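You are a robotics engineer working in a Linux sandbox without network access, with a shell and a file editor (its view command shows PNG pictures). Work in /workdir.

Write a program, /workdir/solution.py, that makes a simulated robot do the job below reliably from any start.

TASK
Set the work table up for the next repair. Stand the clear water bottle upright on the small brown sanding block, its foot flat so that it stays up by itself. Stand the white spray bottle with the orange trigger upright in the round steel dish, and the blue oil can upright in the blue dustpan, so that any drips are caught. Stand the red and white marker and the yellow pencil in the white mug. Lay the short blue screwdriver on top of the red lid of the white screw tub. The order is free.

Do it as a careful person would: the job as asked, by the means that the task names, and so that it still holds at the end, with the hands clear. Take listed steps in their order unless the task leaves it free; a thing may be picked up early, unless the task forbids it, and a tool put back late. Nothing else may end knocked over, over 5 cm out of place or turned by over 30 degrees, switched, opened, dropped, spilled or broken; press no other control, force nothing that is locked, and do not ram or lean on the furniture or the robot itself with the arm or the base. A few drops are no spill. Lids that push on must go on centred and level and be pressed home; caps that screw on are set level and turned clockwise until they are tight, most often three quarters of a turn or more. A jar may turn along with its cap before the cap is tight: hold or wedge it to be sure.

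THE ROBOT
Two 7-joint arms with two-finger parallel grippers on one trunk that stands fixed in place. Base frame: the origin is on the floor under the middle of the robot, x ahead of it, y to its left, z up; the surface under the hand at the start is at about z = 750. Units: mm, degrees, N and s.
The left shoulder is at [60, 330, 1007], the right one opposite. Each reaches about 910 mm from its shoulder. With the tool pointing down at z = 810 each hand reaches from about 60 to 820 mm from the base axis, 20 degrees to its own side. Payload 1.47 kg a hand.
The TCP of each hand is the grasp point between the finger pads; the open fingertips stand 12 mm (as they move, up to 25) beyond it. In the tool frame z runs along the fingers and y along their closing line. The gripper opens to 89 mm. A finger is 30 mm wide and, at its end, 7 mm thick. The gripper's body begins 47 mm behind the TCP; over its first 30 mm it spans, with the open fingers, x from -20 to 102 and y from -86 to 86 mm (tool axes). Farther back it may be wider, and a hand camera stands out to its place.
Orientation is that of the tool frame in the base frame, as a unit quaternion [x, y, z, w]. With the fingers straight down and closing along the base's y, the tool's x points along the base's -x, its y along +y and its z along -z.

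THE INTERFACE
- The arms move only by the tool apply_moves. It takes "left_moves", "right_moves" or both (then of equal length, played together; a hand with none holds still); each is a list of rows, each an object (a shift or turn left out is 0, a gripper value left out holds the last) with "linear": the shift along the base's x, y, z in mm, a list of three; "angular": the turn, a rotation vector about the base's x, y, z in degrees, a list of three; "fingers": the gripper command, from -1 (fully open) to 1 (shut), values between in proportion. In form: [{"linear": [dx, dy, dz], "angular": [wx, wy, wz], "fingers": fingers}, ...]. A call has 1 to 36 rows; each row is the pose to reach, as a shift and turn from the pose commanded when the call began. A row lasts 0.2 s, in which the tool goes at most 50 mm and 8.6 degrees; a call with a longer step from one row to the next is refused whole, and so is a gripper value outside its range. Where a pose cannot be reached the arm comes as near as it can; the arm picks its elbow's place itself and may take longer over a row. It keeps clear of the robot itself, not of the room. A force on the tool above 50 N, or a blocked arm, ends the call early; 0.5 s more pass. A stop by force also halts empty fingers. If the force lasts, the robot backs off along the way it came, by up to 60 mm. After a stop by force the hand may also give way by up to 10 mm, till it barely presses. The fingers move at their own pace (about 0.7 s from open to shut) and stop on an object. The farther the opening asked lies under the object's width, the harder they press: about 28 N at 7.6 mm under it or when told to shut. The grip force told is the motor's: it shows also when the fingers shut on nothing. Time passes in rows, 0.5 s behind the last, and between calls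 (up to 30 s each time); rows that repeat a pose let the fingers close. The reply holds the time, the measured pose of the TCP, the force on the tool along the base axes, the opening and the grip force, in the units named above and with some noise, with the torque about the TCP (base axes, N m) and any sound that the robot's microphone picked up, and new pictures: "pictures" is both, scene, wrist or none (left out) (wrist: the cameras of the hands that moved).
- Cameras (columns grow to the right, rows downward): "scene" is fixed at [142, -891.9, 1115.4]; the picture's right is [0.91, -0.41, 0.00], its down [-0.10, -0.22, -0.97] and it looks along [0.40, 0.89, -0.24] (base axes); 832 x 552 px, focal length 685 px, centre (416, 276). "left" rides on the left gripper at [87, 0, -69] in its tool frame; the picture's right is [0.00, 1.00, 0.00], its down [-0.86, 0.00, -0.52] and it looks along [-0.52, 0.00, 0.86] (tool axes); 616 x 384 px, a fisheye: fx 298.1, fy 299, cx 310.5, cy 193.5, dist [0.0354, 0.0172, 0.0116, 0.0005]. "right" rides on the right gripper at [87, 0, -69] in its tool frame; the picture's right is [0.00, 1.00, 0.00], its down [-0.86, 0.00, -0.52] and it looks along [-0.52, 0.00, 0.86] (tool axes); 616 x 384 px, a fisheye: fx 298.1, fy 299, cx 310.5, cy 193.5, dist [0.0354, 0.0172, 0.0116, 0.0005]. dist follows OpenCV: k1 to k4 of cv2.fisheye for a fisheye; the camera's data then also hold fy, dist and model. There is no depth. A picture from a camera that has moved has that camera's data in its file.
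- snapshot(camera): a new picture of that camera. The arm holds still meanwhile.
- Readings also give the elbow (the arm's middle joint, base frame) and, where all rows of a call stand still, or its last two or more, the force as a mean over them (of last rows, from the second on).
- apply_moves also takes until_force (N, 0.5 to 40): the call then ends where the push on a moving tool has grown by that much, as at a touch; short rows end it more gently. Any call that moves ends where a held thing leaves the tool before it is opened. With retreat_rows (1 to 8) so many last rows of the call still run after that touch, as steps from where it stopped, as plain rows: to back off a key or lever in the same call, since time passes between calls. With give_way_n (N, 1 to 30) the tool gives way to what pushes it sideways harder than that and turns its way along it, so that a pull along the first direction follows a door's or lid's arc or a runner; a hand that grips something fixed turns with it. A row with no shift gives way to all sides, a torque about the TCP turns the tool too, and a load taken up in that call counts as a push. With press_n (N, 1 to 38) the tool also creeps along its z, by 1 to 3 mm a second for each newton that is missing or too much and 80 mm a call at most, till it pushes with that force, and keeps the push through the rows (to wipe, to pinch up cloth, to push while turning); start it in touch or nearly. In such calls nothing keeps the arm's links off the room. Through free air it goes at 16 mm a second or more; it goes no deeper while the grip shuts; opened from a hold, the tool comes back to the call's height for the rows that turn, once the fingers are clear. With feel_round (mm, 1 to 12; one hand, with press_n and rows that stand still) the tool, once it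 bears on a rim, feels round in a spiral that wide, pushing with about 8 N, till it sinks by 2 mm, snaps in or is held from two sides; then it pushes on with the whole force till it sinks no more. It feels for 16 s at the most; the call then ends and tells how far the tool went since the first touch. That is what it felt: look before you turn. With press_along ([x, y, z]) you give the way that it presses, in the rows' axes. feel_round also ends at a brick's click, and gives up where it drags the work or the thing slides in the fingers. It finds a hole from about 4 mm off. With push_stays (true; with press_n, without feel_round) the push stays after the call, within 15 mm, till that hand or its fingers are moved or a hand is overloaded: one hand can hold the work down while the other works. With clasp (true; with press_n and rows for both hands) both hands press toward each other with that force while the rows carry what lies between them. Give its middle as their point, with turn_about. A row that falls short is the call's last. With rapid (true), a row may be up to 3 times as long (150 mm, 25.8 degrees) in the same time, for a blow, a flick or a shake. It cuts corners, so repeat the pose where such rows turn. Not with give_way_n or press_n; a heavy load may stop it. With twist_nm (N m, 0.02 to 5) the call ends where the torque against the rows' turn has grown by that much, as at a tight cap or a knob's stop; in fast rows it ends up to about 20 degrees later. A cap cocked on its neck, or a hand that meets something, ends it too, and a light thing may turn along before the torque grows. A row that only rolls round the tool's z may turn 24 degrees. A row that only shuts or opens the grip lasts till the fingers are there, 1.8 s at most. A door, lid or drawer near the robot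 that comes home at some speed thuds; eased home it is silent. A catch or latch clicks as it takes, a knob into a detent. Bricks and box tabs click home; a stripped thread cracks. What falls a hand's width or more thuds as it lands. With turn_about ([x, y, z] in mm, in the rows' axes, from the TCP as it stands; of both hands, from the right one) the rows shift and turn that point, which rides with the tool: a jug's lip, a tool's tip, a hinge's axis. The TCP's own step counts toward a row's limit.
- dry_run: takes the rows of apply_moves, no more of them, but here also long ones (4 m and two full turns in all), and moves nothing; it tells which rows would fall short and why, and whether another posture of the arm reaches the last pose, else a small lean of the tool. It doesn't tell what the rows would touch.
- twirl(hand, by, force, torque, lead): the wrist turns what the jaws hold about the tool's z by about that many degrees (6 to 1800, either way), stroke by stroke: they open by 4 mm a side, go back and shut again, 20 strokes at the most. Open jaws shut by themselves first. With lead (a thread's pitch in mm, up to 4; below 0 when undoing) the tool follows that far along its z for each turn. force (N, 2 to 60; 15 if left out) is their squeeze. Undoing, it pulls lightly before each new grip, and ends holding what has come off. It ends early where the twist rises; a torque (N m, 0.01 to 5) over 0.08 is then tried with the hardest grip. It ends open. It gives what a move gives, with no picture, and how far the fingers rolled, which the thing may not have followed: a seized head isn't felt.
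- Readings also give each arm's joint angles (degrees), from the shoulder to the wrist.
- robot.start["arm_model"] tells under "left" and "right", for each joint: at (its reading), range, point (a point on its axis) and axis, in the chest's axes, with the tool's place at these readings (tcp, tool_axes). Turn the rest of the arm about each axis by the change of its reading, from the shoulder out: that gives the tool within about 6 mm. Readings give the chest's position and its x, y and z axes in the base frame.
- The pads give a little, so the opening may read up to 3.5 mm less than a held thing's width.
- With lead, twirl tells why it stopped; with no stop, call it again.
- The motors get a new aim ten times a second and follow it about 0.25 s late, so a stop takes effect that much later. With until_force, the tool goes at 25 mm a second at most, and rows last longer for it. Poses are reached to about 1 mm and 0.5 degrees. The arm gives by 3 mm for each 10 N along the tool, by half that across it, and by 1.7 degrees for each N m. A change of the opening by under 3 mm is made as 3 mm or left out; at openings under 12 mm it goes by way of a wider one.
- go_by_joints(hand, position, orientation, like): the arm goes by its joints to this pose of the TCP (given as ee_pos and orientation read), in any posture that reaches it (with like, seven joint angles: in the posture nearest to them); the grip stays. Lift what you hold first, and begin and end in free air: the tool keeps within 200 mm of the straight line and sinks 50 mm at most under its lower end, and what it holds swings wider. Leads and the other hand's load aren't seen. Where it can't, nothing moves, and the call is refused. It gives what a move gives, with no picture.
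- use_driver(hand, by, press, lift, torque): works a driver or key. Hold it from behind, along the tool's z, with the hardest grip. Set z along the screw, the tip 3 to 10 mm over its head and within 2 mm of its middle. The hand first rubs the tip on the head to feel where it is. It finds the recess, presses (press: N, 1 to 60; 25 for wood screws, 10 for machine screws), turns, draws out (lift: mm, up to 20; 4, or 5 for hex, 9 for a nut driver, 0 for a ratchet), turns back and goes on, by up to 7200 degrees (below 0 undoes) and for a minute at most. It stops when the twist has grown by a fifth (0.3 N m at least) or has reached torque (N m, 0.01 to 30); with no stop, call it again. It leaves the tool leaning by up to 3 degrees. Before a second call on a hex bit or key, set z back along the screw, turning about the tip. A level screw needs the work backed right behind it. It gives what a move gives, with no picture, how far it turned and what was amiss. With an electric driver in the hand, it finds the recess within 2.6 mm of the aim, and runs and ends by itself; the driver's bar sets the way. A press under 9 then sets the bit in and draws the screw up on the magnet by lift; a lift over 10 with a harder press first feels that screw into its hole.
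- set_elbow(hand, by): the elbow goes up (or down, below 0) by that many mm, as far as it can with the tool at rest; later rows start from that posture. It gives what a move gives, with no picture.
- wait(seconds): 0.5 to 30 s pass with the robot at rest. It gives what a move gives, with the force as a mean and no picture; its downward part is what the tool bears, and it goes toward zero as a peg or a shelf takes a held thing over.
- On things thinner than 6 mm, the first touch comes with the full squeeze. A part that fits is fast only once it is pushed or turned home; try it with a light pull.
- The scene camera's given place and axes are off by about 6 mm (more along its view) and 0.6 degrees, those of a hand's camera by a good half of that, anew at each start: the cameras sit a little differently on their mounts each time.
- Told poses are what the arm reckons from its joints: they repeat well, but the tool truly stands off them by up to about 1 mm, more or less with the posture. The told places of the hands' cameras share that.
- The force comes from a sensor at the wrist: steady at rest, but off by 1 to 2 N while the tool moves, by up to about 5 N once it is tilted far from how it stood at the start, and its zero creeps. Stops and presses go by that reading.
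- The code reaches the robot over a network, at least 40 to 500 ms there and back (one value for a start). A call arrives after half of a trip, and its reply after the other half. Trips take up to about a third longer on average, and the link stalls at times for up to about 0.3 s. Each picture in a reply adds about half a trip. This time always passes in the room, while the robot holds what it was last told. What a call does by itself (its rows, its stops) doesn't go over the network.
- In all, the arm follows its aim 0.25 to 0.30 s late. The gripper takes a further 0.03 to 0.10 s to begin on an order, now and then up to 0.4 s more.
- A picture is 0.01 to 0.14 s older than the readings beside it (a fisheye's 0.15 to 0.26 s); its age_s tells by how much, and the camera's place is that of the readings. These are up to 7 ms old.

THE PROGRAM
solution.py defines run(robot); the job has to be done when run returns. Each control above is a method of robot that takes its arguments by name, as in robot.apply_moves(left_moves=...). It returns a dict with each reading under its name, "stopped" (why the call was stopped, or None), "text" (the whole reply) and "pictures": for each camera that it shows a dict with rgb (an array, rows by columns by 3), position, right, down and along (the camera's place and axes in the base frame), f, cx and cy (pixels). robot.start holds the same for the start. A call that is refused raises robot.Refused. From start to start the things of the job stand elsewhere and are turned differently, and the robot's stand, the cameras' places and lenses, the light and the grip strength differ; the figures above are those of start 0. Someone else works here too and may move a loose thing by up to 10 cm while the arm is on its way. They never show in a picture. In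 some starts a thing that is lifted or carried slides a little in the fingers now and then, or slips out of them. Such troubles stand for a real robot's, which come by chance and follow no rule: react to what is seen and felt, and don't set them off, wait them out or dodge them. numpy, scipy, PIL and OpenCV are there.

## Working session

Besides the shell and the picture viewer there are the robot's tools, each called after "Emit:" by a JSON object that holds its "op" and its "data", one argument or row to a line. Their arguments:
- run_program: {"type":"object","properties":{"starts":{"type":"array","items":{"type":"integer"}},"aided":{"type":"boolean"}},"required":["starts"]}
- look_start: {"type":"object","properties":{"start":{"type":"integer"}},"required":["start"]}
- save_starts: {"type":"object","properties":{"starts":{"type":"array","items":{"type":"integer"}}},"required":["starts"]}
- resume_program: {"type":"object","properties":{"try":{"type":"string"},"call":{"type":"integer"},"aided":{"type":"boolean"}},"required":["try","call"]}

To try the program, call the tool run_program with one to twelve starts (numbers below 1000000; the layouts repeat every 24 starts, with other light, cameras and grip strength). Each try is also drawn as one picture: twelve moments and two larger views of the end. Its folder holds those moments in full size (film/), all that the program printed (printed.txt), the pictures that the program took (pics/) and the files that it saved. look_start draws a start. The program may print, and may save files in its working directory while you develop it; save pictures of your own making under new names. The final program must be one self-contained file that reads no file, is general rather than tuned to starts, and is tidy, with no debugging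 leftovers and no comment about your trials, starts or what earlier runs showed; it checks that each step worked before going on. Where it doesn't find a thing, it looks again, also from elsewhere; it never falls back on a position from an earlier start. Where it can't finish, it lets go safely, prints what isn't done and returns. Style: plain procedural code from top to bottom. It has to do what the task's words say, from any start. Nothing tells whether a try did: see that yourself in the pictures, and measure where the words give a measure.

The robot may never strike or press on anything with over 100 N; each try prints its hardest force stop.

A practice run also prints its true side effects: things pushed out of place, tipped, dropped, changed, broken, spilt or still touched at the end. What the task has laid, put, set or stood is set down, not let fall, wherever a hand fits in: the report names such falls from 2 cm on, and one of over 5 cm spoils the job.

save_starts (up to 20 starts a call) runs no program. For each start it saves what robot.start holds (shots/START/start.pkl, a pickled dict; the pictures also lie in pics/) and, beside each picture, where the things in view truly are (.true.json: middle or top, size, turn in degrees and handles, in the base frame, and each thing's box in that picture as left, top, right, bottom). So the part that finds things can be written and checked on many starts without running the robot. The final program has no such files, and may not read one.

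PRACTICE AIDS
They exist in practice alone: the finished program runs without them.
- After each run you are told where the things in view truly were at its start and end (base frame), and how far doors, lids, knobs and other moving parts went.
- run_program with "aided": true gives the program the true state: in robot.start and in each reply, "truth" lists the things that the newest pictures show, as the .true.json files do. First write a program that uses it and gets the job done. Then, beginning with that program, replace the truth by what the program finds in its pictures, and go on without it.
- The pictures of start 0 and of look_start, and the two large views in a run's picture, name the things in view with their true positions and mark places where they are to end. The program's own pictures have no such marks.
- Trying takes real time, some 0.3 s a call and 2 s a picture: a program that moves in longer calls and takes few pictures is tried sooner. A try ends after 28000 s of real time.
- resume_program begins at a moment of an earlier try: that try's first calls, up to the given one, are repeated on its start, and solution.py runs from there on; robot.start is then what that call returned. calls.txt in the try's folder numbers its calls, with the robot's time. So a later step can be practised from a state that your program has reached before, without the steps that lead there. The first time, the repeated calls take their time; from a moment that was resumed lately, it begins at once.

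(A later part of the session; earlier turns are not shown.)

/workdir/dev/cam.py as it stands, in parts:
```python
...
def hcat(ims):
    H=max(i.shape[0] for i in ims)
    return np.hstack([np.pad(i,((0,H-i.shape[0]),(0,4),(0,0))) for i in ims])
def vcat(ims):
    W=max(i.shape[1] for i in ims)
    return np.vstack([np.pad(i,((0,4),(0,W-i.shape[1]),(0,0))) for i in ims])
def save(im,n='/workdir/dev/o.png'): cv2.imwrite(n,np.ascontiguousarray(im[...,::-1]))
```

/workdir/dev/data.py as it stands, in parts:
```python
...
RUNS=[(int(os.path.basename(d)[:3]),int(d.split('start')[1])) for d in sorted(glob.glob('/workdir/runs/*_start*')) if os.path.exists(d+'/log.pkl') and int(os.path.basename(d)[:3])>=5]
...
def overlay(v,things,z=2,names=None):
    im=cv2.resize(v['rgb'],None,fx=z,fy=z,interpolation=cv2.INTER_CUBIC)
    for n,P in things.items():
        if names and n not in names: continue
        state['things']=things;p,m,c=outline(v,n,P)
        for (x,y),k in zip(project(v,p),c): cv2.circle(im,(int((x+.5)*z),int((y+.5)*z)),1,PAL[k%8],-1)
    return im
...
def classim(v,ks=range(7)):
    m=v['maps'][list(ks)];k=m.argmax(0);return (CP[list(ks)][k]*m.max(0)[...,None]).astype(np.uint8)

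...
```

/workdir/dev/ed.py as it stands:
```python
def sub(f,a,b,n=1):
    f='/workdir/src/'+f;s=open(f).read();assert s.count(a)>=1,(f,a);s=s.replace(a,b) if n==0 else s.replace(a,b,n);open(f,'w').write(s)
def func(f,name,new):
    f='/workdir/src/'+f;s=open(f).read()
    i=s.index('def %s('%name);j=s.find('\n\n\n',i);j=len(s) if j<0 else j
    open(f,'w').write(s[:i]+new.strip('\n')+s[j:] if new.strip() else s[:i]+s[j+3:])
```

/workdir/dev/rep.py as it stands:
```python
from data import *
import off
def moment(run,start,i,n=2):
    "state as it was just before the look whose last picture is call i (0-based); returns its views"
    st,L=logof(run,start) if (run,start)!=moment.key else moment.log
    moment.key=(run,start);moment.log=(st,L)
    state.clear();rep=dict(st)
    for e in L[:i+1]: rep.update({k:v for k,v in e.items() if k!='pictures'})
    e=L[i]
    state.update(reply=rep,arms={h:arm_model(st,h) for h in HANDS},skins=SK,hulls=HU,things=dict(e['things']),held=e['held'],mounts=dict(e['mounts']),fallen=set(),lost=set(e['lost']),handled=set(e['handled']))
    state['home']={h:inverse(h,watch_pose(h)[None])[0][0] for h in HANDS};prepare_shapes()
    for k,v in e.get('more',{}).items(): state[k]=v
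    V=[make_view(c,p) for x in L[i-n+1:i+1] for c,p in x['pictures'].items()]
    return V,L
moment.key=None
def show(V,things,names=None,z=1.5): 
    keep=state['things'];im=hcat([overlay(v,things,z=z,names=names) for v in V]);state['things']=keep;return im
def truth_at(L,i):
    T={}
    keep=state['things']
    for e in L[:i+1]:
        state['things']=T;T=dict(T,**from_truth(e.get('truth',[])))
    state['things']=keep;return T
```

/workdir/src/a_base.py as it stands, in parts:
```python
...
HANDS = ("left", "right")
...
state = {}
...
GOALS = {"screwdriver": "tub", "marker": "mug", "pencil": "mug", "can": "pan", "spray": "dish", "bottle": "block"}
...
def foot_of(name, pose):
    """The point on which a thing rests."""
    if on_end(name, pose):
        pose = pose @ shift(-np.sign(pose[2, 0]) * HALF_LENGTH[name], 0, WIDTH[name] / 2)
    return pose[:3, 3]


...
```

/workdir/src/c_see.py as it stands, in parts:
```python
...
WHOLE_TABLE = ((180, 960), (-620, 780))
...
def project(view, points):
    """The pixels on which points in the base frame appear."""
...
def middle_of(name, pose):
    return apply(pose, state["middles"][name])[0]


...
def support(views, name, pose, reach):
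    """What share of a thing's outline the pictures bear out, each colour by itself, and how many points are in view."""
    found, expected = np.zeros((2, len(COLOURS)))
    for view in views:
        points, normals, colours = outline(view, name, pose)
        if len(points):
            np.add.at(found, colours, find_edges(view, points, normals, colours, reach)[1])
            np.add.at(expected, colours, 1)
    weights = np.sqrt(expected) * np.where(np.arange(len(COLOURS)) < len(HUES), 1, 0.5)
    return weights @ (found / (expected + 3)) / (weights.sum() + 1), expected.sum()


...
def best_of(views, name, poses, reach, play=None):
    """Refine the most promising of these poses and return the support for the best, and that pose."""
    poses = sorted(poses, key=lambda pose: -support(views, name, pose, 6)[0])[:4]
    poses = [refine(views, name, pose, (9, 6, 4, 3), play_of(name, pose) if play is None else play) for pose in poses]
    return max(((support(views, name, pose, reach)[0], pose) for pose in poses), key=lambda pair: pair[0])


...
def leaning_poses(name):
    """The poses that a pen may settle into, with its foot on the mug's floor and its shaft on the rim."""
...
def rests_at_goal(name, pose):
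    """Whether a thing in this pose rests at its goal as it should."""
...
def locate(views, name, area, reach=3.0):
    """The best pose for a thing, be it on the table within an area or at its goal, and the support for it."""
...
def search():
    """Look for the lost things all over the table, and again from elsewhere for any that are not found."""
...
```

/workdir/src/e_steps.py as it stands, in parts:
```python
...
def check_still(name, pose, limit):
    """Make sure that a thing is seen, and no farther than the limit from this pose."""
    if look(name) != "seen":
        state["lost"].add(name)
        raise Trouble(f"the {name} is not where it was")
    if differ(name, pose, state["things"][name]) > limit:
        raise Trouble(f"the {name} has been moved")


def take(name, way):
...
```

Emit:
{"op": "run_program", "data": {
  "starts": [127,112,113,114,115,116,117,118],
  "aided": true
}}

```text
start 127: the program ran to its end; ended at 380 s after 201 calls; force stops 0; side effects: none; picture: runs/010_start127/film.png
truly, at the start (base frame, mm): marker pen middle [476.0, -135.0, 759.0], turned 65.0 degrees; mug middle [618.0, 50.0, 797.0], turned 0.0 degrees; pencil middle [376.0, 65.0, 754.0], turned -158.0 degrees; oil can middle [644.0, 195.0, 843.0], turned 159.0 degrees; dustpan middle [660.0, -162.0, 782.0], turned -90.0 degrees; stubby screwdriver middle [417.0, 150.0, 765.0], turned 0.0 degrees; lid middle [760.0, 40.0, 816.0], turned -90.0 degrees; water bottle middle [400.0, -360.0, 856.0], turned -90.0 degrees; sanding block middle [360.0, -220.0, 765.0], turned -90.0 degrees; degreaser spray middle [502.0, 453.0, 885.0], turned 13.0 degrees; steel parts dish middle [405.0, 258.0, 771.0], turned 176.0 degrees; degreaser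 spray trigger middle [466.0, 445.0, 975.0], turned to -0.0 degrees (shut 0.0, open 20.0); lid middle [400.0, -360.0, 960.0], turned -90.0 degrees; base plate middle [606.0, 403.0, 839.0], turned 5.0 degrees; desk fan middle [697.0, 419.0, 841.0], turned 5.0 degrees
truly, at the end (base frame, mm): marker pen middle [590.0, 36.0, 822.0], turned -129.0 degrees; mug middle [618.0, 50.0, 797.0], turned 0.0 degrees; pencil middle [580.0, 51.0, 829.0], turned -166.0 degrees; oil can middle [661.0, -237.0, 847.0], turned 90.0 degrees; dustpan middle [660.0, -162.0, 782.0], turned -90.0 degrees; stubby screwdriver middle [761.0, 51.0, 836.0], turned -91.0 degrees; lid middle [761.0, 40.0, 816.0], turned -90.0 degrees; water bottle middle [360.0, -219.0, 886.0], turned -63.0 degrees; sanding block middle [360.0, -220.0, 765.0], turned -90.0 degrees; degreaser spray middle [407.0, 260.0, 899.0], turned -18.0 degrees; steel parts dish middle [405.0, 258.0, 771.0], turned 176.0 degrees; degreaser spray trigger middle [372.0, 271.0, 989.0], turned to -0.0 degrees (shut 0.0, open 20.0); lid middle [360.0, -219.0, 990.0], turned -63.0 degrees; base plate middle [606.0, 403.0, 839.0], turned 5.0 degrees; desk fan middle [697.0, 419.0, 841.0], turned 5.0 degrees
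truly, parts that move: degreaser spray trigger turns from 0 (shut) to 20 (open) degrees: -0 at the start, -0 to -0 on the way, -0 at the end; speed dial turns from 0 (shut) to 120 (open) degrees: 0 at the start, 0 to 0 on the way, 0 at the end; tilt joint turns from 0 (shut) to 45 (open) degrees: 13.6 at the start, 13.6 to 13.6 on the way, 13.6 at the end
[29 38s] survey ([], '')
[29 38s] plan screwdriver right 18
[55 108s] plan marker left 21
[73 145s] carried marker 27 elbow -30.6
[84 165s] update marker 0.45>0.71 35.0 41
[84 165s] plan pencil left 16
[106 214s] touch pencil True [ 1.1 -0.8  6. ]
[112 221s] update pencil 0.00>0.65 55.0 182
[112 221s] plan can right 5
[142 282s] plan spray left 1
[170 333s] plan bottle right 0
Done: all six things were seen in their places.
real 780 s, cpu 145, in calls 481

start 112: the program ran to its end; ended at 481 s after 246 calls; force stops 0; side effects: none; picture: runs/010_start112/film.png
truly, at the start (base frame, mm): marker pen middle [372.0, -117.0, 759.0], turned -71.0 degrees; mug middle [618.0, 0.0, 797.0], turned 0.0 degrees; pencil middle [464.0, 17.0, 754.0], turned -22.0 degrees; oil can middle [682.0, 163.0, 843.0], turned 1.0 degrees; dustpan middle [660.0, -212.0, 782.0], turned -90.0 degrees; stubby screwdriver middle [479.0, 98.0, 765.0], turned -1.0 degrees; lid middle [760.0, -10.0, 816.0], turned -90.0 degrees; water bottle middle [400.0, -410.0, 856.0], turned -90.0 degrees; sanding block middle [360.0, -270.0, 765.0], turned -90.0 degrees; degreaser spray middle [389.0, 574.0, 885.0], turned -56.0 degrees; steel parts dish middle [419.0, 278.0, 771.0], turned 176.0 degrees; base plate middle [606.0, 353.0, 839.0], turned 5.0 degrees; lid middle [400.0, -410.0, 960.0], turned -90.0 degrees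; desk fan middle [697.0, 369.0, 841.0], turned 5.0 degrees; degreaser spray trigger middle [368.0, 604.0, 975.0], turned to -0.0 degrees (shut 0.0, open 20.0)
truly, at the end (base frame, mm): marker pen middle [590.0, 15.0, 822.0], turned -47.0 degrees; mug middle [618.0, 0.0, 797.0], turned 0.0 degrees; pencil middle [598.0, -22.0, 829.0], turned 119.0 degrees; oil can middle [635.0, -243.0, 847.0], turned -36.0 degrees; dustpan middle [660.0, -212.0, 782.0], turned -90.0 degrees; stubby screwdriver middle [753.0, -9.0, 836.0], turned -16.0 degrees; lid middle [760.0, -10.0, 816.0], turned -90.0 degrees; water bottle middle [360.0, -272.0, 886.0], turned -71.0 degrees; sanding block middle [360.0, -270.0, 765.0], turned -90.0 degrees; degreaser spray middle [421.0, 281.0, 899.0], turned -105.0 degrees; steel parts dish middle [419.0, 278.0, 771.0], turned 176.0 degrees; degreaser spray trigger middle [430.0, 316.0, 989.0], turned to -0.0 degrees (shut 0.0, open 20.0); lid middle [360.0, -272.0, 990.0], turned -71.0 degrees; base plate middle [606.0, 353.0, 839.0], turned 5.0 degrees; desk fan middle [697.0, 369.0, 841.0], turned 5.0 degrees
truly, parts that move: degreaser spray trigger turns from 0 (shut) to 20 (open) degrees: -0 at the start, -0 to -0 on the way, -0 at the end; tilt joint turns from 0 (shut) to 45 (open) degrees: 13.6 at the start, 13.6 to 13.6 on the way, 13.6 at the end; speed dial turns from 0 (shut) to 120 (open) degrees: 0 at the start, 0 to 0 on the way, 0 at the end; fan head turns from -40 (shut) to 40 (open) degrees: 30.7 at the start, 30.7 to 30.7 on the way, 30.7 at the end
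[29 35s] survey ([], '')
[29 35s] plan screwdriver right 4
[55 103s] plan marker right 9
[83 160s] update marker 0.14>0.55 44.0 40
[83 160s] plan pencil right 10
[103 204s] touch pencil True [ 0.2  0.1 -5.1]
[109 214s] update pencil 0.11>0.52 44.0 41
[109 214s] relay can left 4
[134 269s] plan can right 1
[163 337s] plan spray left 1
[190 389s] plan bottle right 1
[219 434s] inspect: unseen marker 0.33 74
[244 466s] search marker 0.63
Done: all six things were seen in their places.
real 977 s, cpu 192, in calls 614

start 113: the program ran to its end; ended at 913 s after 370 calls; force stops 0; side effects: none; picture: runs/010_start113/film.png
truly, at the start (base frame, mm): marker pen middle [264.0, -96.0, 759.0], turned 87.0 degrees; mug middle [568.0, 0.0, 797.0], turned 0.0 degrees; pencil middle [322.0, -19.0, 754.0], turned -103.0 degrees; oil can middle [611.0, 146.0, 843.0], turned -5.0 degrees; dustpan middle [610.0, -212.0, 782.0], turned -90.0 degrees; stubby screwdriver middle [407.0, 100.0, 765.0], turned 147.0 degrees; lid middle [710.0, -10.0, 816.0], turned -90.0 degrees; water bottle middle [350.0, -410.0, 856.0], turned -90.0 degrees; sanding block middle [310.0, -270.0, 765.0], turned -90.0 degrees; degreaser spray middle [373.0, 446.0, 885.0], turned -32.0 degrees; steel parts dish middle [399.0, 267.0, 771.0], turned 87.0 degrees; lid middle [350.0, -410.0, 960.0], turned -90.0 degrees; degreaser spray trigger middle [342.0, 466.0, 975.0], turned to -0.0 degrees (shut 0.0, open 20.0); base plate middle [556.0, 353.0, 839.0], turned 5.0 degrees; desk fan middle [647.0, 369.0, 841.0], turned 5.0 degrees
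truly, at the end (base frame, mm): marker pen middle [538.0, -13.0, 822.0], turned 50.0 degrees; mug middle [568.0, 0.0, 797.0], turned 0.0 degrees; pencil middle [547.0, -23.0, 830.0], turned 45.0 degrees; oil can middle [617.0, -233.0, 846.0], turned -104.0 degrees; dustpan middle [610.0, -212.0, 782.0], turned -90.0 degrees; stubby screwdriver middle [708.0, -18.0, 836.0], turned 71.0 degrees; lid middle [710.0, -10.0, 816.0], turned -90.0 degrees; water bottle middle [311.0, -270.0, 886.0], turned -70.0 degrees; sanding block middle [310.0, -270.0, 765.0], turned -90.0 degrees; degreaser spray middle [399.0, 269.0, 899.0], turned -57.0 degrees; steel parts dish middle [399.0, 267.0, 771.0], turned 87.0 degrees; degreaser spray trigger middle [379.0, 299.0, 989.0], turned to -0.0 degrees (shut 0.0, open 20.0); lid middle [311.0, -270.0, 990.0], turned -70.0 degrees; base plate middle [556.0, 353.0, 839.0], turned 5.0 degrees; desk fan middle [647.0, 369.0, 841.0], turned 5.0 degrees
truly, parts that move: degreaser spray trigger turns from 0 (shut) to 20 (open) degrees: -0 at the start, -0 to -0 on the way, -0 at the end; tilt joint turns from 0 (shut) to 45 (open) degrees: 13.6 at the start, 13.6 to 13.6 on the way, 13.6 at the end; speed dial turns from 0 (shut) to 120 (open) degrees: 0 at the start, 0 to 0 on the way, 0 at the end; fan head turns from -40 (shut) to 40 (open) degrees: 30.7 at the start, 30.7 to 30.7 on the way, 30.7 at the end
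[29 52s] survey ([], '')
[29 52s] plan screwdriver right 3
[55 138s] plan marker left 14
[81 212s] touch marker True [0.2 0.3 3.3]
[87 221s] update marker 0.18>0.64 40.0 33
[87 221s] plan pencil left 21
[108 279s] touch pencil True [ 0.5 -0.   4.8]
[143 349s] search pencil 0.46
[166 406s] search pencil 0.43
[189 463s] search pencil 0.42
[189 463s] relay can left 4
[211 548s] plan can right 2
[235 619s] touch can True [ 1.  -0.3  6.7]
[241 630s] update can 0.61>0.78 179.0 9
[241 630s] plan spray left 1
[268 694s] plan bottle right 1
[322 802s] search pencil 0.47
[345 851s] search pencil 0.44
[368 900s] search pencil 0.43
[370 900s] inspect: unseen pencil 0.11 50
Not done: the pencil is not known to be at the mug.
real 1459 s, cpu 259, in calls 1018

start 114: the program ran to its end; ended at 620 s after 316 calls; force stops 0; side effects: none; picture: runs/010_start114/film.png
truly, at the start (base frame, mm): marker pen middle [544.0, -186.0, 759.0], turned 97.0 degrees; mug middle [668.0, 0.0, 797.0], turned 0.0 degrees; pencil middle [405.0, -28.0, 754.0], turned -30.0 degrees; oil can middle [667.0, 163.0, 843.0], turned 10.0 degrees; dustpan middle [710.0, -212.0, 782.0], turned -90.0 degrees; stubby screwdriver middle [448.0, 86.0, 765.0], turned 9.0 degrees; lid middle [810.0, -10.0, 816.0], turned -90.0 degrees; water bottle middle [450.0, -410.0, 856.0], turned -90.0 degrees; sanding block middle [410.0, -270.0, 765.0], turned -90.0 degrees; degreaser spray middle [415.0, 385.0, 885.0], turned -13.0 degrees; steel parts dish middle [437.0, 242.0, 771.0], turned -94.0 degrees; degreaser spray trigger middle [379.0, 394.0, 975.0], turned to -0.0 degrees (shut 0.0, open 20.0); lid middle [450.0, -410.0, 960.0], turned -90.0 degrees; base plate middle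 [656.0, 353.0, 839.0], turned 5.0 degrees
truly, at the end (base frame, mm): marker pen middle [634.0, -7.0, 822.0], turned -142.0 degrees; mug middle [668.0, 0.0, 797.0], turned 0.0 degrees; pencil middle [639.0, 15.0, 828.0], turned -40.0 degrees; oil can middle [694.0, -235.0, 846.0], turned -55.0 degrees; dustpan middle [710.0, -212.0, 782.0], turned -90.0 degrees; stubby screwdriver middle [803.0, -13.0, 836.0], turned 25.0 degrees; lid middle [810.0, -10.0, 816.0], turned -90.0 degrees; water bottle middle [410.0, -269.0, 886.0], turned -63.0 degrees; sanding block middle [410.0, -270.0, 765.0], turned -90.0 degrees; degreaser spray middle [436.0, 243.0, 899.0], turned -38.0 degrees; steel parts dish middle [437.0, 242.0, 771.0], turned -94.0 degrees; lid middle [410.0, -269.0, 990.0], turned -63.0 degrees; degreaser spray trigger middle [407.0, 265.0, 989.0], turned to -0.0 degrees (shut 0.0, open 20.0); base plate middle [656.0, 353.0, 839.0], turned 5.0 degrees
truly, parts that move: degreaser spray trigger turns from 0 (shut) to 20 (open) degrees: -0 at the start, -0 to -0 on the way, -0 at the end; tilt joint turns from 0 (shut) to 45 (open) degrees: 13.6 at the start, 13.6 to 13.6 on the way, 13.6 at the end; speed dial turns from 0 (shut) to 120 (open) degrees: 0 at the start, 0 to 0 on the way, 0 at the end
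[29 42s] survey ([], '')
[29 42s] plan screwdriver right 10
[55 117s] plan marker left 8
[73 156s] carried marker 30 elbow -40.1
[84 177s] update marker 0.26>0.70 37.0 22
[84 177s] plan pencil right 21
[94 198s]   ~moved pencil [405. -28. 754.] -> [478. -85. 754.] tilt 0 yaw -31.0
[96 202s] update pencil 0.03>0.83 103.0 265
Trouble: the pencil has been moved.
[97 206s] plan pencil right 20
[101 212s] update marker 0.15>0.68 52.0 17
[117 258s] touch pencil True [-0.4  0.5 -4.5]
[152 307s] search pencil 0.58
[152 307s] relay can left 5
[174 373s] plan can right 2
[203 440s] plan spray left 0
[231 491s] plan bottle right 1
[262 544s] inspect: unseen pencil 0.33 28
[287 573s] search pencil 0.56
[289 573s] inspect: unseen pencil 0.30 28
[314 611s] search pencil 0.57
[316 611s] inspect: unseen pencil 0.31 26
Not done: the pencil is not known to be at the mug.
real 1189 s, cpu 218, in calls 778

start 115: the program ran to its end; ended at 576 s after 268 calls; force stops 0; side effects: none; picture: runs/010_start115/film.png
truly, at the start (base frame, mm): marker pen middle [440.0, -100.0, 759.0], turned 0.0 degrees; mug middle [618.0, 0.0, 797.0], turned 0.0 degrees; pencil middle [404.0, -7.0, 754.0], turned 25.0 degrees; oil can middle [646.0, 149.0, 843.0], turned 6.0 degrees; dustpan middle [670.0, -355.0, 782.0], turned 118.0 degrees; stubby screwdriver middle [441.0, 84.0, 765.0], turned -27.0 degrees; lid middle [760.0, -10.0, 816.0], turned -90.0 degrees; water bottle middle [400.0, -410.0, 856.0], turned -90.0 degrees; sanding block middle [360.0, -270.0, 765.0], turned -90.0 degrees; degreaser spray middle [360.0, 537.0, 885.0], turned -117.0 degrees; steel parts dish middle [434.0, 246.0, 771.0], turned -77.0 degrees; lid middle [400.0, -410.0, 960.0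], turned -90.0 degrees; screw middle [619.0, 294.0, 900.0], turned 5.0 degrees; screw middle [593.0, 411.0, 900.0], turned 5.0 degrees
truly, at the end (base frame, mm): marker pen middle [584.0, -7.0, 822.0], turned 35.0 degrees; mug middle [618.0, 0.0, 797.0], turned 0.0 degrees; pencil middle [585.0, 12.0, 828.0], turned -15.0 degrees; oil can middle [637.0, -288.0, 847.0], turned -62.0 degrees; dustpan middle [670.0, -355.0, 782.0], turned 118.0 degrees; stubby screwdriver middle [754.0, -8.0, 836.0], turned -13.0 degrees; lid middle [760.0, -10.0, 816.0], turned -90.0 degrees; water bottle middle [362.0, -269.0, 886.0], turned -74.0 degrees; sanding block middle [360.0, -270.0, 765.0], turned -90.0 degrees; degreaser spray middle [432.0, 246.0, 899.0], turned -160.0 degrees; steel parts dish middle [434.0, 246.0, 771.0], turned -77.0 degrees; lid middle [362.0, -269.0, 990.0], turned -74.0 degrees; degreaser spray trigger middle [467.0, 258.0, 989.0], turned to -0.0 degrees (shut 0.0, open 20.0); base plate middle [606.0, 353.0, 839.0], turned 5.0 degrees; desk fan middle [697.0, 369.0, 841.0], turned 5.0 degrees
truly, parts that move: tilt joint turns from 0 (shut) to 45 (open) degrees: 13.6 at the start, 13.6 to 13.6 on the way, 13.6 at the end; speed dial turns from 0 (shut) to 120 (open) degrees: 0 at the start, 0 to 0 on the way, 0 at the end; degreaser spray trigger turns from 0 (shut) to 20 (open) degrees: -0 at the start, -0 to -0 on the way, -0 at the end
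[30 44s] survey ([], '')
[30 44s] plan screwdriver right 6
[50 113s] touch screwdriver True [ 0.2 -0.1  3.6]
[56 119s] plan marker left 8
[86 186s] update marker 0.16>0.59 46.0 39
[86 186s] plan pencil left 17
[107 242s] touch pencil True [ 0.5  0.6 -4.8]
[144 299s] search pencil 0.57
[144 299s] relay can left 5
[163 357s]   ~moved oil can [421. -26. 843.] -> [429. -10. 843.] tilt 0 yaw -30.0
[166 362s] update can 0.12>0.83 246.0 20
[166 362s] plan can right 1
[183 399s] STOPPED stopped in row 12 (right hand): the held thing left the tool; the commanded pose is now the measured one
[183 399s]   ~slid oil can [-27.  -0.  34.] -> [-77. -22.  75.] [462. -37. 843.] tilt 2 open 0.0
Trouble: the right arm stopped: stopped in row 12 (right hand): the held thing left the tool; the commanded pose is now the measured one.
[187 411s] update can 0.07>0.83 244.0 69
[187 411s] plan can right 3
[212 473s] plan spray left 1
[233 519s] touch spray True [ 0.2 -2.1 10. ]
[239 526s] update spray 0.56>0.71 180.0 8
[239 526s] plan bottle right 1
Done: all six things were seen in their places.
real 1084 s, cpu 194, in calls 702

start 116: the program ran to its end; ended at 480 s after 234 calls; force stops 0; side effects: none; picture: runs/010_start116/film.png
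truly, at the start (base frame, mm): marker pen middle [315.0, -2.0, 759.0], turned 81.0 degrees; mug middle [618.0, 50.0, 797.0], turned 0.0 degrees; pencil middle [412.0, 162.0, 754.0], turned -23.0 degrees; oil can middle [621.0, 191.0, 843.0], turned 6.0 degrees; dustpan middle [607.0, -270.0, 782.0], turned 86.0 degrees; stubby screwdriver middle [407.0, 91.0, 765.0], turned 5.0 degrees; lid middle [760.0, 40.0, 816.0], turned -90.0 degrees; water bottle middle [400.0, -360.0, 856.0], turned -90.0 degrees; sanding block middle [360.0, -220.0, 765.0], turned -90.0 degrees; degreaser spray middle [367.0, 489.0, 885.0], turned 73.0 degrees; steel parts dish middle [371.0, 311.0, 771.0], turned 85.0 degrees; lid middle [400.0, -360.0, 960.0], turned -90.0 degrees; degreaser spray trigger middle [357.0, 453.0, 975.0], turned to -0.0 degrees (shut 0.0, open 20.0)
truly, at the end (base frame, mm): marker pen middle [587.0, 40.0, 822.0], turned -145.0 degrees; mug middle [618.0, 50.0, 797.0], turned 0.0 degrees; pencil middle [612.0, 34.0, 829.0], turned 102.0 degrees; oil can middle [604.0, -234.0, 847.0], turned 139.0 degrees; dustpan middle [607.0, -270.0, 782.0], turned 86.0 degrees; stubby screwdriver middle [752.0, 38.0, 836.0], turned 15.0 degrees; lid middle [760.0, 40.0, 816.0], turned -90.0 degrees; water bottle middle [360.0, -219.0, 886.0], turned -68.0 degrees; sanding block middle [360.0, -220.0, 765.0], turned -90.0 degrees; degreaser spray middle [376.0, 313.0, 899.0], turned 37.0 degrees; steel parts dish middle [371.0, 311.0, 771.0], turned 85.0 degrees; degreaser spray trigger middle [346.0, 291.0, 989.0], turned to -0.0 degrees (shut 0.0, open 20.0); lid middle [360.0, -219.0, 990.0], turned -68.0 degrees; base plate middle [606.0, 403.0, 839.0], turned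 5.0 degrees; desk fan middle [697.0, 419.0, 841.0], turned 5.0 degrees
truly, parts that move: degreaser spray trigger turns from 0 (shut) to 20 (open) degrees: -0 at the start, -0 to -0 on the way, -0 at the end; speed dial turns from 0 (shut) to 120 (open) degrees: 0 at the start, 0 to 0 on the way, 0 at the end; tilt joint turns from 0 (shut) to 45 (open) degrees: 13.6 at the start, 13.6 to 13.6 on the way, 13.6 at the end
[29 42s] survey (['pan 5/-0'], '')
[29 42s] plan screwdriver right 6
[55 114s] plan marker left 11
[84 171s] update marker 0.32>0.62 55.0 31
[84 171s] relay pencil right 19
[94 194s]   ~moved pencil [412. 162. 754.] -> [472. 194. 754.] tilt 54 yaw -24.0
[96 198s] update pencil 0.00>0.84 86.0 224
Trouble: the pencil has been moved.
[97 202s] relay pencil right 24
[120 248s] plan pencil right 18
[139 293s] touch pencil True [ 0.7 -0.3 -4.1]
[145 302s] update pencil 0.08>0.67 53.0 35
[145 302s] plan can left 9
[165 354s] carried can 56 elbow 34.0
[176 374s] plan spray left 1
[199 420s]   ~moved degreaser spray [373. 311. 900.] -> [376. 313. 899.] tilt 0 yaw 37.0
[202 427s] update spray 0.55>0.74 174.0 8
[202 427s] plan bottle right 1
Done: all six things were seen in their places.
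real 948 s, cpu 169, in calls 595

start 117: the program ran to its end; ended at 450 s after 204 calls; force stops 0; side effects: none; picture: runs/010_start117/film.png
truly, at the start (base frame, mm): marker pen middle [380.0, 39.0, 759.0], turned -87.0 degrees; mug middle [664.0, 86.0, 797.0], turned -16.0 degrees; pencil middle [462.0, 187.0, 754.0], turned 15.0 degrees; oil can middle [691.0, 220.0, 843.0], turned 179.0 degrees; dustpan middle [696.0, -297.0, 782.0], turned 114.0 degrees; stubby screwdriver middle [526.0, 78.0, 765.0], turned 180.0 degrees; lid middle [810.0, 40.0, 816.0], turned -90.0 degrees; water bottle middle [450.0, -360.0, 856.0], turned -90.0 degrees; sanding block middle [410.0, -220.0, 765.0], turned -90.0 degrees; degreaser spray middle [458.0, 576.0, 885.0], turned 0.0 degrees; steel parts dish middle [482.0, 408.0, 771.0], turned 24.0 degrees; lid middle [450.0, -360.0, 960.0], turned -90.0 degrees; degreaser spray trigger middle [421.0, 576.0, 975.0], turned to -0.0 degrees (shut 0.0, open 20.0)
truly, at the end (base frame, mm): marker pen middle [647.0, 74.0, 822.0], turned -90.0 degrees; mug middle [664.0, 86.0, 797.0], turned -16.0 degrees; pencil middle [630.0, 101.0, 828.0], turned -11.0 degrees; oil can middle [677.0, -278.0, 846.0], turned 93.0 degrees; dustpan middle [696.0, -297.0, 782.0], turned 114.0 degrees; stubby screwdriver middle [819.0, 40.0, 836.0], turned -177.0 degrees; lid middle [810.0, 40.0, 816.0], turned -90.0 degrees; water bottle middle [409.0, -221.0, 886.0], turned -65.0 degrees; sanding block middle [410.0, -220.0, 765.0], turned -90.0 degrees; degreaser spray middle [480.0, 408.0, 899.0], turned -16.0 degrees; steel parts dish middle [482.0, 408.0, 771.0], turned 24.0 degrees; degreaser spray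 trigger middle [444.0, 419.0, 989.0], turned to -0.0 degrees (shut 0.0, open 20.0); lid middle [409.0, -221.0, 990.0], turned -65.0 degrees; base plate middle [656.0, 403.0, 839.0], turned 5.0 degrees
truly, parts that move: degreaser spray trigger turns from 0 (shut) to 20 (open) degrees: -0 at the start, -0 to -0 on the way, -0 at the end; tilt joint turns from 0 (shut) to 45 (open) degrees: 13.6 at the start, 13.6 to 13.6 on the way, 13.6 at the end; speed dial turns from 0 (shut) to 120 (open) degrees: 0 at the start, 0 to 0 on the way, 0 at the end
[29 47s] survey ([], '')
[29 47s] plan screwdriver right 5
[55 125s] plan marker right 10
[77 180s] touch marker True [0.  0.5 3.2]
[83 188s] update marker 0.25>0.79 78.0 31
[83 188s] plan pencil right 12
[118 268s] update pencil 0.02>0.54 40.0 44
[118 268s] plan can right 4
[140 326s] touch can True [-0.2  0.7  4.2]
[143 326s]   ~moved oil can [ 677. -276.  849.] -> [ 677. -278.  846.] tilt 0 yaw 93.0
[146 336s] plan spray left 1
[169 389s] touch spray True [ 0.2 -0.4  7.7]
[175 397s] plan bottle right 0
Done: all six things were seen in their places.
real 875 s, cpu 149, in calls 559

start 118: the program ran to its end; ended at 487 s after 256 calls; force stops 0; side effects: none; picture: runs/010_start118/film.png
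truly, at the start (base frame, mm): marker pen middle [400.0, -16.0, 759.0], turned -9.0 degrees; mug middle [606.0, 61.0, 797.0], turned -76.0 degrees; pencil middle [500.0, 137.0, 754.0], turned 110.0 degrees; oil can middle [680.0, 274.0, 843.0], turned -163.0 degrees; dustpan middle [672.0, -201.0, 782.0], turned 176.0 degrees; stubby screwdriver middle [336.0, 190.0, 765.0], turned 161.0 degrees; lid middle [760.0, 90.0, 816.0], turned -90.0 degrees; water bottle middle [400.0, -310.0, 856.0], turned -90.0 degrees; sanding block middle [360.0, -170.0, 765.0], turned -90.0 degrees; degreaser spray middle [497.0, 562.0, 885.0], turned 107.0 degrees; steel parts dish middle [477.0, 330.0, 771.0], turned -100.0 degrees; lid middle [400.0, -310.0, 960.0], turned -90.0 degrees; degreaser spray trigger middle [508.0, 526.0, 975.0], turned to -0.0 degrees (shut 0.0, open 20.0); base plate middle [606.0, 453.0, 839.0], turned 5.0 degrees; desk fan middle [697.0, 469.0, 841.0], turned 5.0 degrees
truly, at the end (base frame, mm): marker pen middle [585.0, 82.0, 822.0], turned -10.0 degrees; mug middle [606.0, 61.0, 797.0], turned -76.0 degrees; pencil middle [608.0, 59.0, 829.0], turned 80.0 degrees; oil can middle [649.0, -198.0, 846.0], turned 178.0 degrees; dustpan middle [672.0, -201.0, 782.0], turned 176.0 degrees; stubby screwdriver middle [768.0, 95.0, 836.0], turned -146.0 degrees; lid middle [760.0, 90.0, 816.0], turned -90.0 degrees; water bottle middle [360.0, -169.0, 886.0], turned -64.0 degrees; sanding block middle [360.0, -170.0, 765.0], turned -90.0 degrees; degreaser spray middle [478.0, 329.0, 899.0], turned 75.0 degrees; steel parts dish middle [477.0, 330.0, 771.0], turned -100.0 degrees; degreaser spray trigger middle [469.0, 294.0, 989.0], turned to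 -0.0 degrees (shut 0.0, open 20.0); lid middle [360.0, -169.0, 990.0], turned -64.0 degrees; base plate middle [606.0, 453.0, 839.0], turned 5.0 degrees; desk fan middle [697.0, 469.0, 841.0], turned 5.0 degrees
truly, parts that move: degreaser spray trigger turns from 0 (shut) to 20 (open) degrees: -0 at the start, -0 to -0 on the way, -0 at the end; speed dial turns from 0 (shut) to 120 (open) degrees: 0 at the start, 0 to 0 on the way, 0 at the end; tilt joint turns from 0 (shut) to 45 (open) degrees: 13.6 at the start, 13.6 to 13.6 on the way, 13.6 at the end
[29 39s] survey ([], '')
[29 39s] plan screwdriver right 5
[57 113s] plan marker right 9
[70 134s] STOPPED stopped in row 6 (right hand): the held thing left the tool; the commanded pose is now the measured one
Trouble: the right arm stopped: stopped in row 6 (right hand): the held thing left the tool; the commanded pose is now the measured one.
[74 140s] update marker 0.34>0.85 132.0 34
[74 140s] plan marker right 9
[100 193s] update marker 0.08>0.53 63.0 36
[100 193s] plan pencil left 23
[118 222s] STOPPED stopped in row 13 (left hand): the held thing left the tool; the commanded pose is now the measured one
[118 222s]   ~slid pencil [43.  1. 62.] -> [ 20.  -8. 143.] [452.  74. 754.] tilt 18 open 0.0
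Trouble: the left arm stopped: stopped in row 13 (left hand): the held thing left the tool; the commanded pose is now the measured one.
[122 232s] update pencil 0.26>0.81 91.0 142
[122 232s] plan pencil right 16
[151 295s] update pencil 0.06>0.72 53.0 48
[151 295s] plan can left 3
[174 350s] touch can True [0.4 0.7 3.9]
[180 358s] plan spray left 1
[195 385s] slide spray 17 0.73 [ -4.   1. -15.]
[197 388s]   ~moved degreaser spray [495. 562. 885.] -> [492. 561. 885.] tilt 0 yaw 108.0
[200 393s] update spray 0.57>0.73 150.0 13
Trouble: the spray slid in the fingers.
[200 393s] plan spray left 1
[225 437s] plan bottle right 0
Done: all six things were seen in their places.
real 972 s, cpu 164, in calls 627
```

```bash
cd /workdir/dev; cat > t1.py <<'E'
from rep import *
def crop(v,P,im=None,r=45,z=4):
    c=project(v,(P[:3,3]+[0,0,90])[None])[0];im=v['rgb'] if im is None else im
    return cv2.resize(cv2.getRectSubPix(im,(2*r,2*r),tuple(map(float,c))),None,fx=z*.55,fy=z*.55,interpolation=cv2.INTER_CUBIC)
rows=[]
for s,i in ((113,142),(114,286)):
    V,L=moment(10,s,i);S=[]
    for k in range(i-24,i+1):
        if L[k]['call']=='snapshot': S+=moment(10,s,k,1)[0]
    T=truth_at(L,i);mug=state['things']['mug'];S=[v for v in S if 20<project(v,mug[None,:3,3])[0,0]<596 and 20<project(v,mug[None,:3,3])[0,1]<364][-8:]
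    rows.append(hcat([crop(v,mug) for v in S]));rows.append(hcat([crop(v,mug,classim(v,range(6))) for v in S]))
    sh,P=locate(S,'pencil',WHOLE_TABLE);print(sh,foot_of('pencil',P)-mug[:3,3],middle_of('pencil',P)-mug[:3,3],middle_of('pencil',T['pencil'])-mug[:3,3],[('%.2f %d'%support([v],'pencil',P,3)) for v in S])
    th=dict(state['things'],pencil=P);rows.append(hcat([crop(v,mug,overlay(v,th,z=1,names=['pencil'])) for v in S]))
save(vcat(rows))
E
python t1.py
```

```text
0.420381143312463 [27.8  5.8  8.8] [ -4.2 -26.   81.9] [ -2.6 -24.5  80.1] ['0.51 19', '0.23 2', '0.28 19', '0.03 11', '0.58 20', '0.21 11', '0.00 0', '0.00 10']
0.6140902262940382 [ 25.5 -17.7   6.5] [-12.8  16.1  75.6] [-12.7  15.4  78.1] ['0.41 17', '0.26 11', '0.00 6', '0.56 18', '0.69 32', '0.66 27', '0.40 22', '0.35 20']
```

View /workdir/dev/o.png

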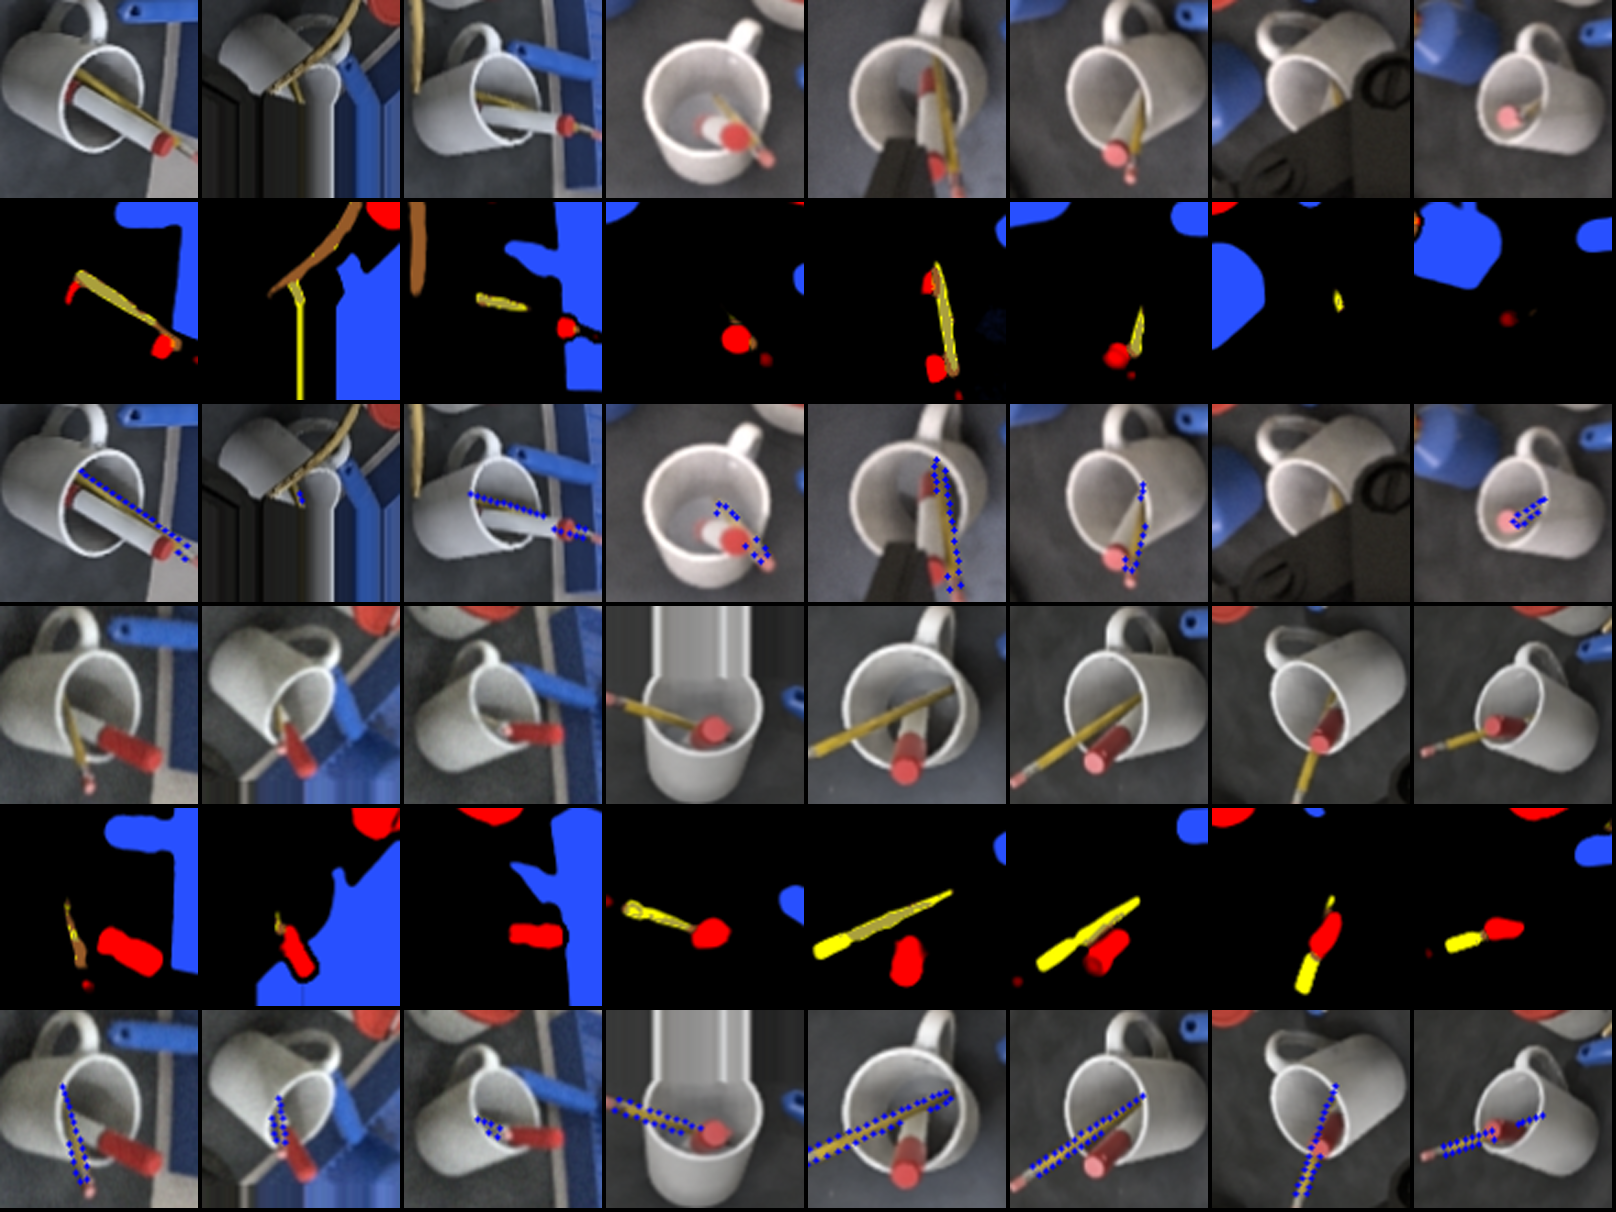

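```bash
cd /workdir/dev; cat > t1.py <<'E'
from rep import *
for r,s in [x for x in RUNS if x[0] in(9,10)][int(sys.argv[1])::2]:
    V,L=moment(r,s,30);ks=[k for k in range(29) if L[k]['call']=='snapshot'];S=[]
    for k in ks: S+=moment(r,s,k,1)[0]
    moment(r,s,31)
    for v in S: v['pose']=v['told']@state['mounts'][v['hand']]
    H=[[v for v in S if v['hand']==h][-1] for h in HANDS]
    o='null tour %.2f %.2f home %.2f %.2f'%tuple(best_of(X,n,leaning_poses(n),3)[0] for X in (S,H) for n in ('marker','pencil'))
    V,L=moment(r,s,len(L)-1)
    print(r,s,o,'| end',' '.join('%.2f/%d'%support(V,n,state['things'][n],3) for n in GOALS),'|',' '.join('%.2f'%best_of(V,n,leaning_poses(n),3)[0] for n in ('marker','pencil')),flush=True)
E
export OMP_NUM_THREADS=1; (timeout 570 python t1.py 0 > a.txt 2>&1 &  timeout 570 python t1.py 1 > b.txt 2>&1; wait); cat a.txt b.txt
```

```text
9 100 null tour 0.14 0.06 home 0.15 0.00 | end 0.76/81 0.61/67 0.65/41 0.55/116 0.55/141 0.67/87 | 0.64 0.66
9 102 null tour 0.14 0.00 home 0.16 0.00 | end 0.76/38 0.60/69 0.58/37 0.65/73 0.72/139 0.74/106 | 0.64 0.61
9 104 null tour 0.15 0.00 home 0.17 0.00 | end 0.78/76 0.64/65 0.48/30 0.64/109 0.61/136 0.74/110 | 0.64 0.44
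9 106 null tour 0.15 0.02 home 0.16 0.00 | end 0.73/33 0.41/60 0.44/34 0.68/107 0.64/132 0.74/108 | 0.69 0.47
9 108 null tour 0.14 0.00 home 0.23 0.00 | end 0.81/76 0.66/67 0.55/33 0.68/92 0.63/125 0.78/109 | 0.67 0.56
9 110 null tour 0.14 0.01 home 0.14 0.00 | end 0.72/72 0.58/47 0.55/38 0.72/116 0.73/142 0.73/109 | 0.60 0.49
10 112 null tour 0.14 0.03 home 0.15 0.00 | end 0.71/74 0.48/72 0.44/41 0.69/131 0.62/127 0.75/108 | 0.50 0.56
10 114 null tour 0.15 0.00 home 0.16 0.00 | end 0.63/43 0.65/52 0.31/26 0.53/90 0.68/136 0.75/107 | 0.71 0.32
10 116 null tour 0.14 0.00 home 0.16 0.00 | end 0.73/72 0.65/61 0.57/43 0.68/119 0.67/132 0.72/107 | 0.74 0.66
10 118 null tour 0.15 0.03 home 0.16 0.00 | end 0.76/70 0.64/63 0.61/39 0.67/106 0.69/123 0.72/105 | 0.65 0.60
9 101 null tour 0.15 0.00 home 0.18 0.00 | end 0.75/79 0.64/73 0.58/36 0.60/99 0.72/137 0.75/109 | 0.65 0.55
9 103 null tour 0.14 0.00 home 0.16 0.00 | end 0.73/47 0.54/65 0.42/29 0.68/117 0.74/145 0.71/107 | 0.72 0.45
9 105 null tour 0.15 0.02 home 0.17 0.00 | end 0.52/39 0.45/66 0.43/25 0.68/85 0.58/138 0.73/112 | 0.74 0.36
9 107 null tour 0.15 0.02 home 0.16 0.00 | end 0.77/64 0.59/68 0.58/36 0.59/102 0.60/138 0.72/102 | 0.64 0.61
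9 109 null tour 0.16 0.01 home 0.18 0.00 | end 0.74/80 0.58/75 0.35/24 0.71/110 0.65/118 0.74/111 | 0.67 0.40
9 111 null tour 0.15 0.00 home 0.17 0.03 | end 0.71/36 0.54/58 0.39/20 0.68/86 0.66/129 0.73/112 | 0.61 0.49
10 113 null tour 0.12 0.00 home 0.15 0.00 | end 0.78/80 0.37/77 0.11/50 0.77/126 0.59/132 0.75/112 | 0.66 0.20
10 115 null tour 0.14 0.00 home 0.16 0.00 | end 0.71/73 0.46/65 0.35/33 0.62/99 0.76/144 0.76/109 | 0.63 0.40
10 117 null tour 0.14 0.00 home 0.17 0.01 | end 0.77/37 0.72/66 0.57/30 0.70/91 0.70/118 0.76/112 | 0.76 0.57
10 127 null tour 0.14 0.00 home 0.16 0.00 | end 0.78/76 0.67/62 0.60/35 0.61/115 0.69/148 0.72/110 | 0.73 0.67
```

```bash
cd /workdir/dev; python - <<'E'
from ed import *
C='c_see.py';E_='e_steps.py'
sub(C,'''    return weights @ (found / (expected + 3)) / (weights.sum() + 1), expected.sum()''','''    share = weights @ (found / (expected + 3)) / (weights.sum() + 1)
    if name == "pencil" and name in state["handled"] and rests_at_goal(name, pose):
        # Little of the thin pencil shows in the mug, and nothing else there is yellow.
        share *= 1.8
    return share, expected.sum()''')
sub(E_,'''            state["lost"].add(name)


def prepare(''','''            state["lost"].add(name)
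    if state["lost"] - {"fan"}:
        search()


def prepare(''')
E
cat > t1.py <<'E'
from rep import *
for r,s,a,b in ((10,115,152,166),):
    V,L=moment(r,s,b-1)
    for i in range(a,b):
        e=L[i];h='left'
        t=[(t['centre'],t['yaw'],t['tilt']) for t in e.get('truth',[]) if t['name']=='oil can']
        print(i,e['call'],e['args'],e.get(h+'_ee_pos'),e.get(h+'_opening'),e.get(h+'_ft_force'),e.get(h+'_wrist_torque'),t,(e.get('stopped') or '')[:60])
    g=L[158]['held'][2];print(g,Rotation.from_matrix(g[:3,:3]).as_euler('ZYX',degrees=True))
    ims=[]
    for i in range(a-3,b):
        if 'left' in L[i].get('pictures',{}): ims.append(L[i]['pictures']['left']['rgb']);print('pic',i)
    save(hcat(ims))
E
python t1.py
```

```text
152 snapshot {'camera': 'right'} None None None None [([646.0, 149.0, 843.0], 6.0, 0)] 
153 apply_moves {'left_moves': 6, 'until_force': 4} [673.8, 154.3, 869.0] 75.2 [-0.2, 0.0, 0.1] [0.0, -0.04, 0.01] [([646.0, 149.0, 843.0], 6.0, 0)] 
154 apply_moves {'left_moves': 4} [673.6, 153.1, 869.7] 40.0 [-0.3, -2.6, 2.2] [-0.08, -0.07, -0.01] [([645.0, 150.0, 843.0], 6.0, 0)] 
155 apply_moves {'left_moves': 6} [673.6, 154.5, 893.7] 40.0 [-0.3, 0.1, -3.7] [0.0, -0.05, 0.0] [([645.0, 151.0, 867.0], 6.0, 0)] 
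156 snapshot {'camera': 'left'} None None None None [([645.0, 151.0, 867.0], 6.0, 0)] 
157 snapshot {'camera': 'right'} None None None None [([645.0, 151.0, 867.0], 6.0, 0)] 
158 apply_moves {'left_moves': 27} [445.8, -40.2, 898.4] 40.0 [-0.3, 0.1, -3.7] [0.0, -0.05, 0.0] [([421.0, -26.0, 872.0], -30.0, 1)] 
159 apply_moves {'left_moves': 3} [445.7, -40.2, 898.2] 40.0 [-0.3, -0.1, -3.4] [0.01, -0.04, 0.01] [([421.0, -26.0, 871.0], -30.0, 1)] 
160 apply_moves {'left_moves': 5, 'until_force': 4} [444.3, -39.3, 883.0] 40.0 [-0.2, -0.2, -3.5] [0.04, -0.04, 0.01] [([420.0, -25.0, 856.0], -30.0, 0)] 
161 apply_moves {'left_moves': 21, 'until_force': 4} [445.5, -40.2, 869.9] 40.0 [-0.1, 0.0, -2.3] [0.03, -0.08, 0.01] [([421.0, -26.0, 843.0], -30.0, 1)] stopped in row 12 (left hand): the force on the tool changed
162 apply_moves {'left_moves': 4} [445.5, -40.2, 869.9] 75.2 [0.2, 0.5, 0.1] [0.01, -0.05, 0.0] [([429.0, -10.0, 843.0], -30.0, 0)] 
163 apply_moves {'left_moves': 10} [444.9, -40.6, 939.7] 75.2 [-0.5, 0.1, 0.1] [0.0, -0.07, 0.01] [([429.0, -10.0, 843.0], -30.0, 0)] 
164 snapshot {'camera': 'left'} None None None None [([429.0, -10.0, 843.0], -30.0, 0)] 
165 snapshot {'camera': 'right'} None None None None [([429.0, -10.0, 843.0], -30.0, 0)] 
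[[  1.    0.    0.    0. ]
 [  0.   -1.   -0.    0. ]
 [  0.    0.   -1.  118.5]
 [  0.    0.    0.    1. ]] [  0.   0. 180.]
pic 151
pic 156
pic 164
```

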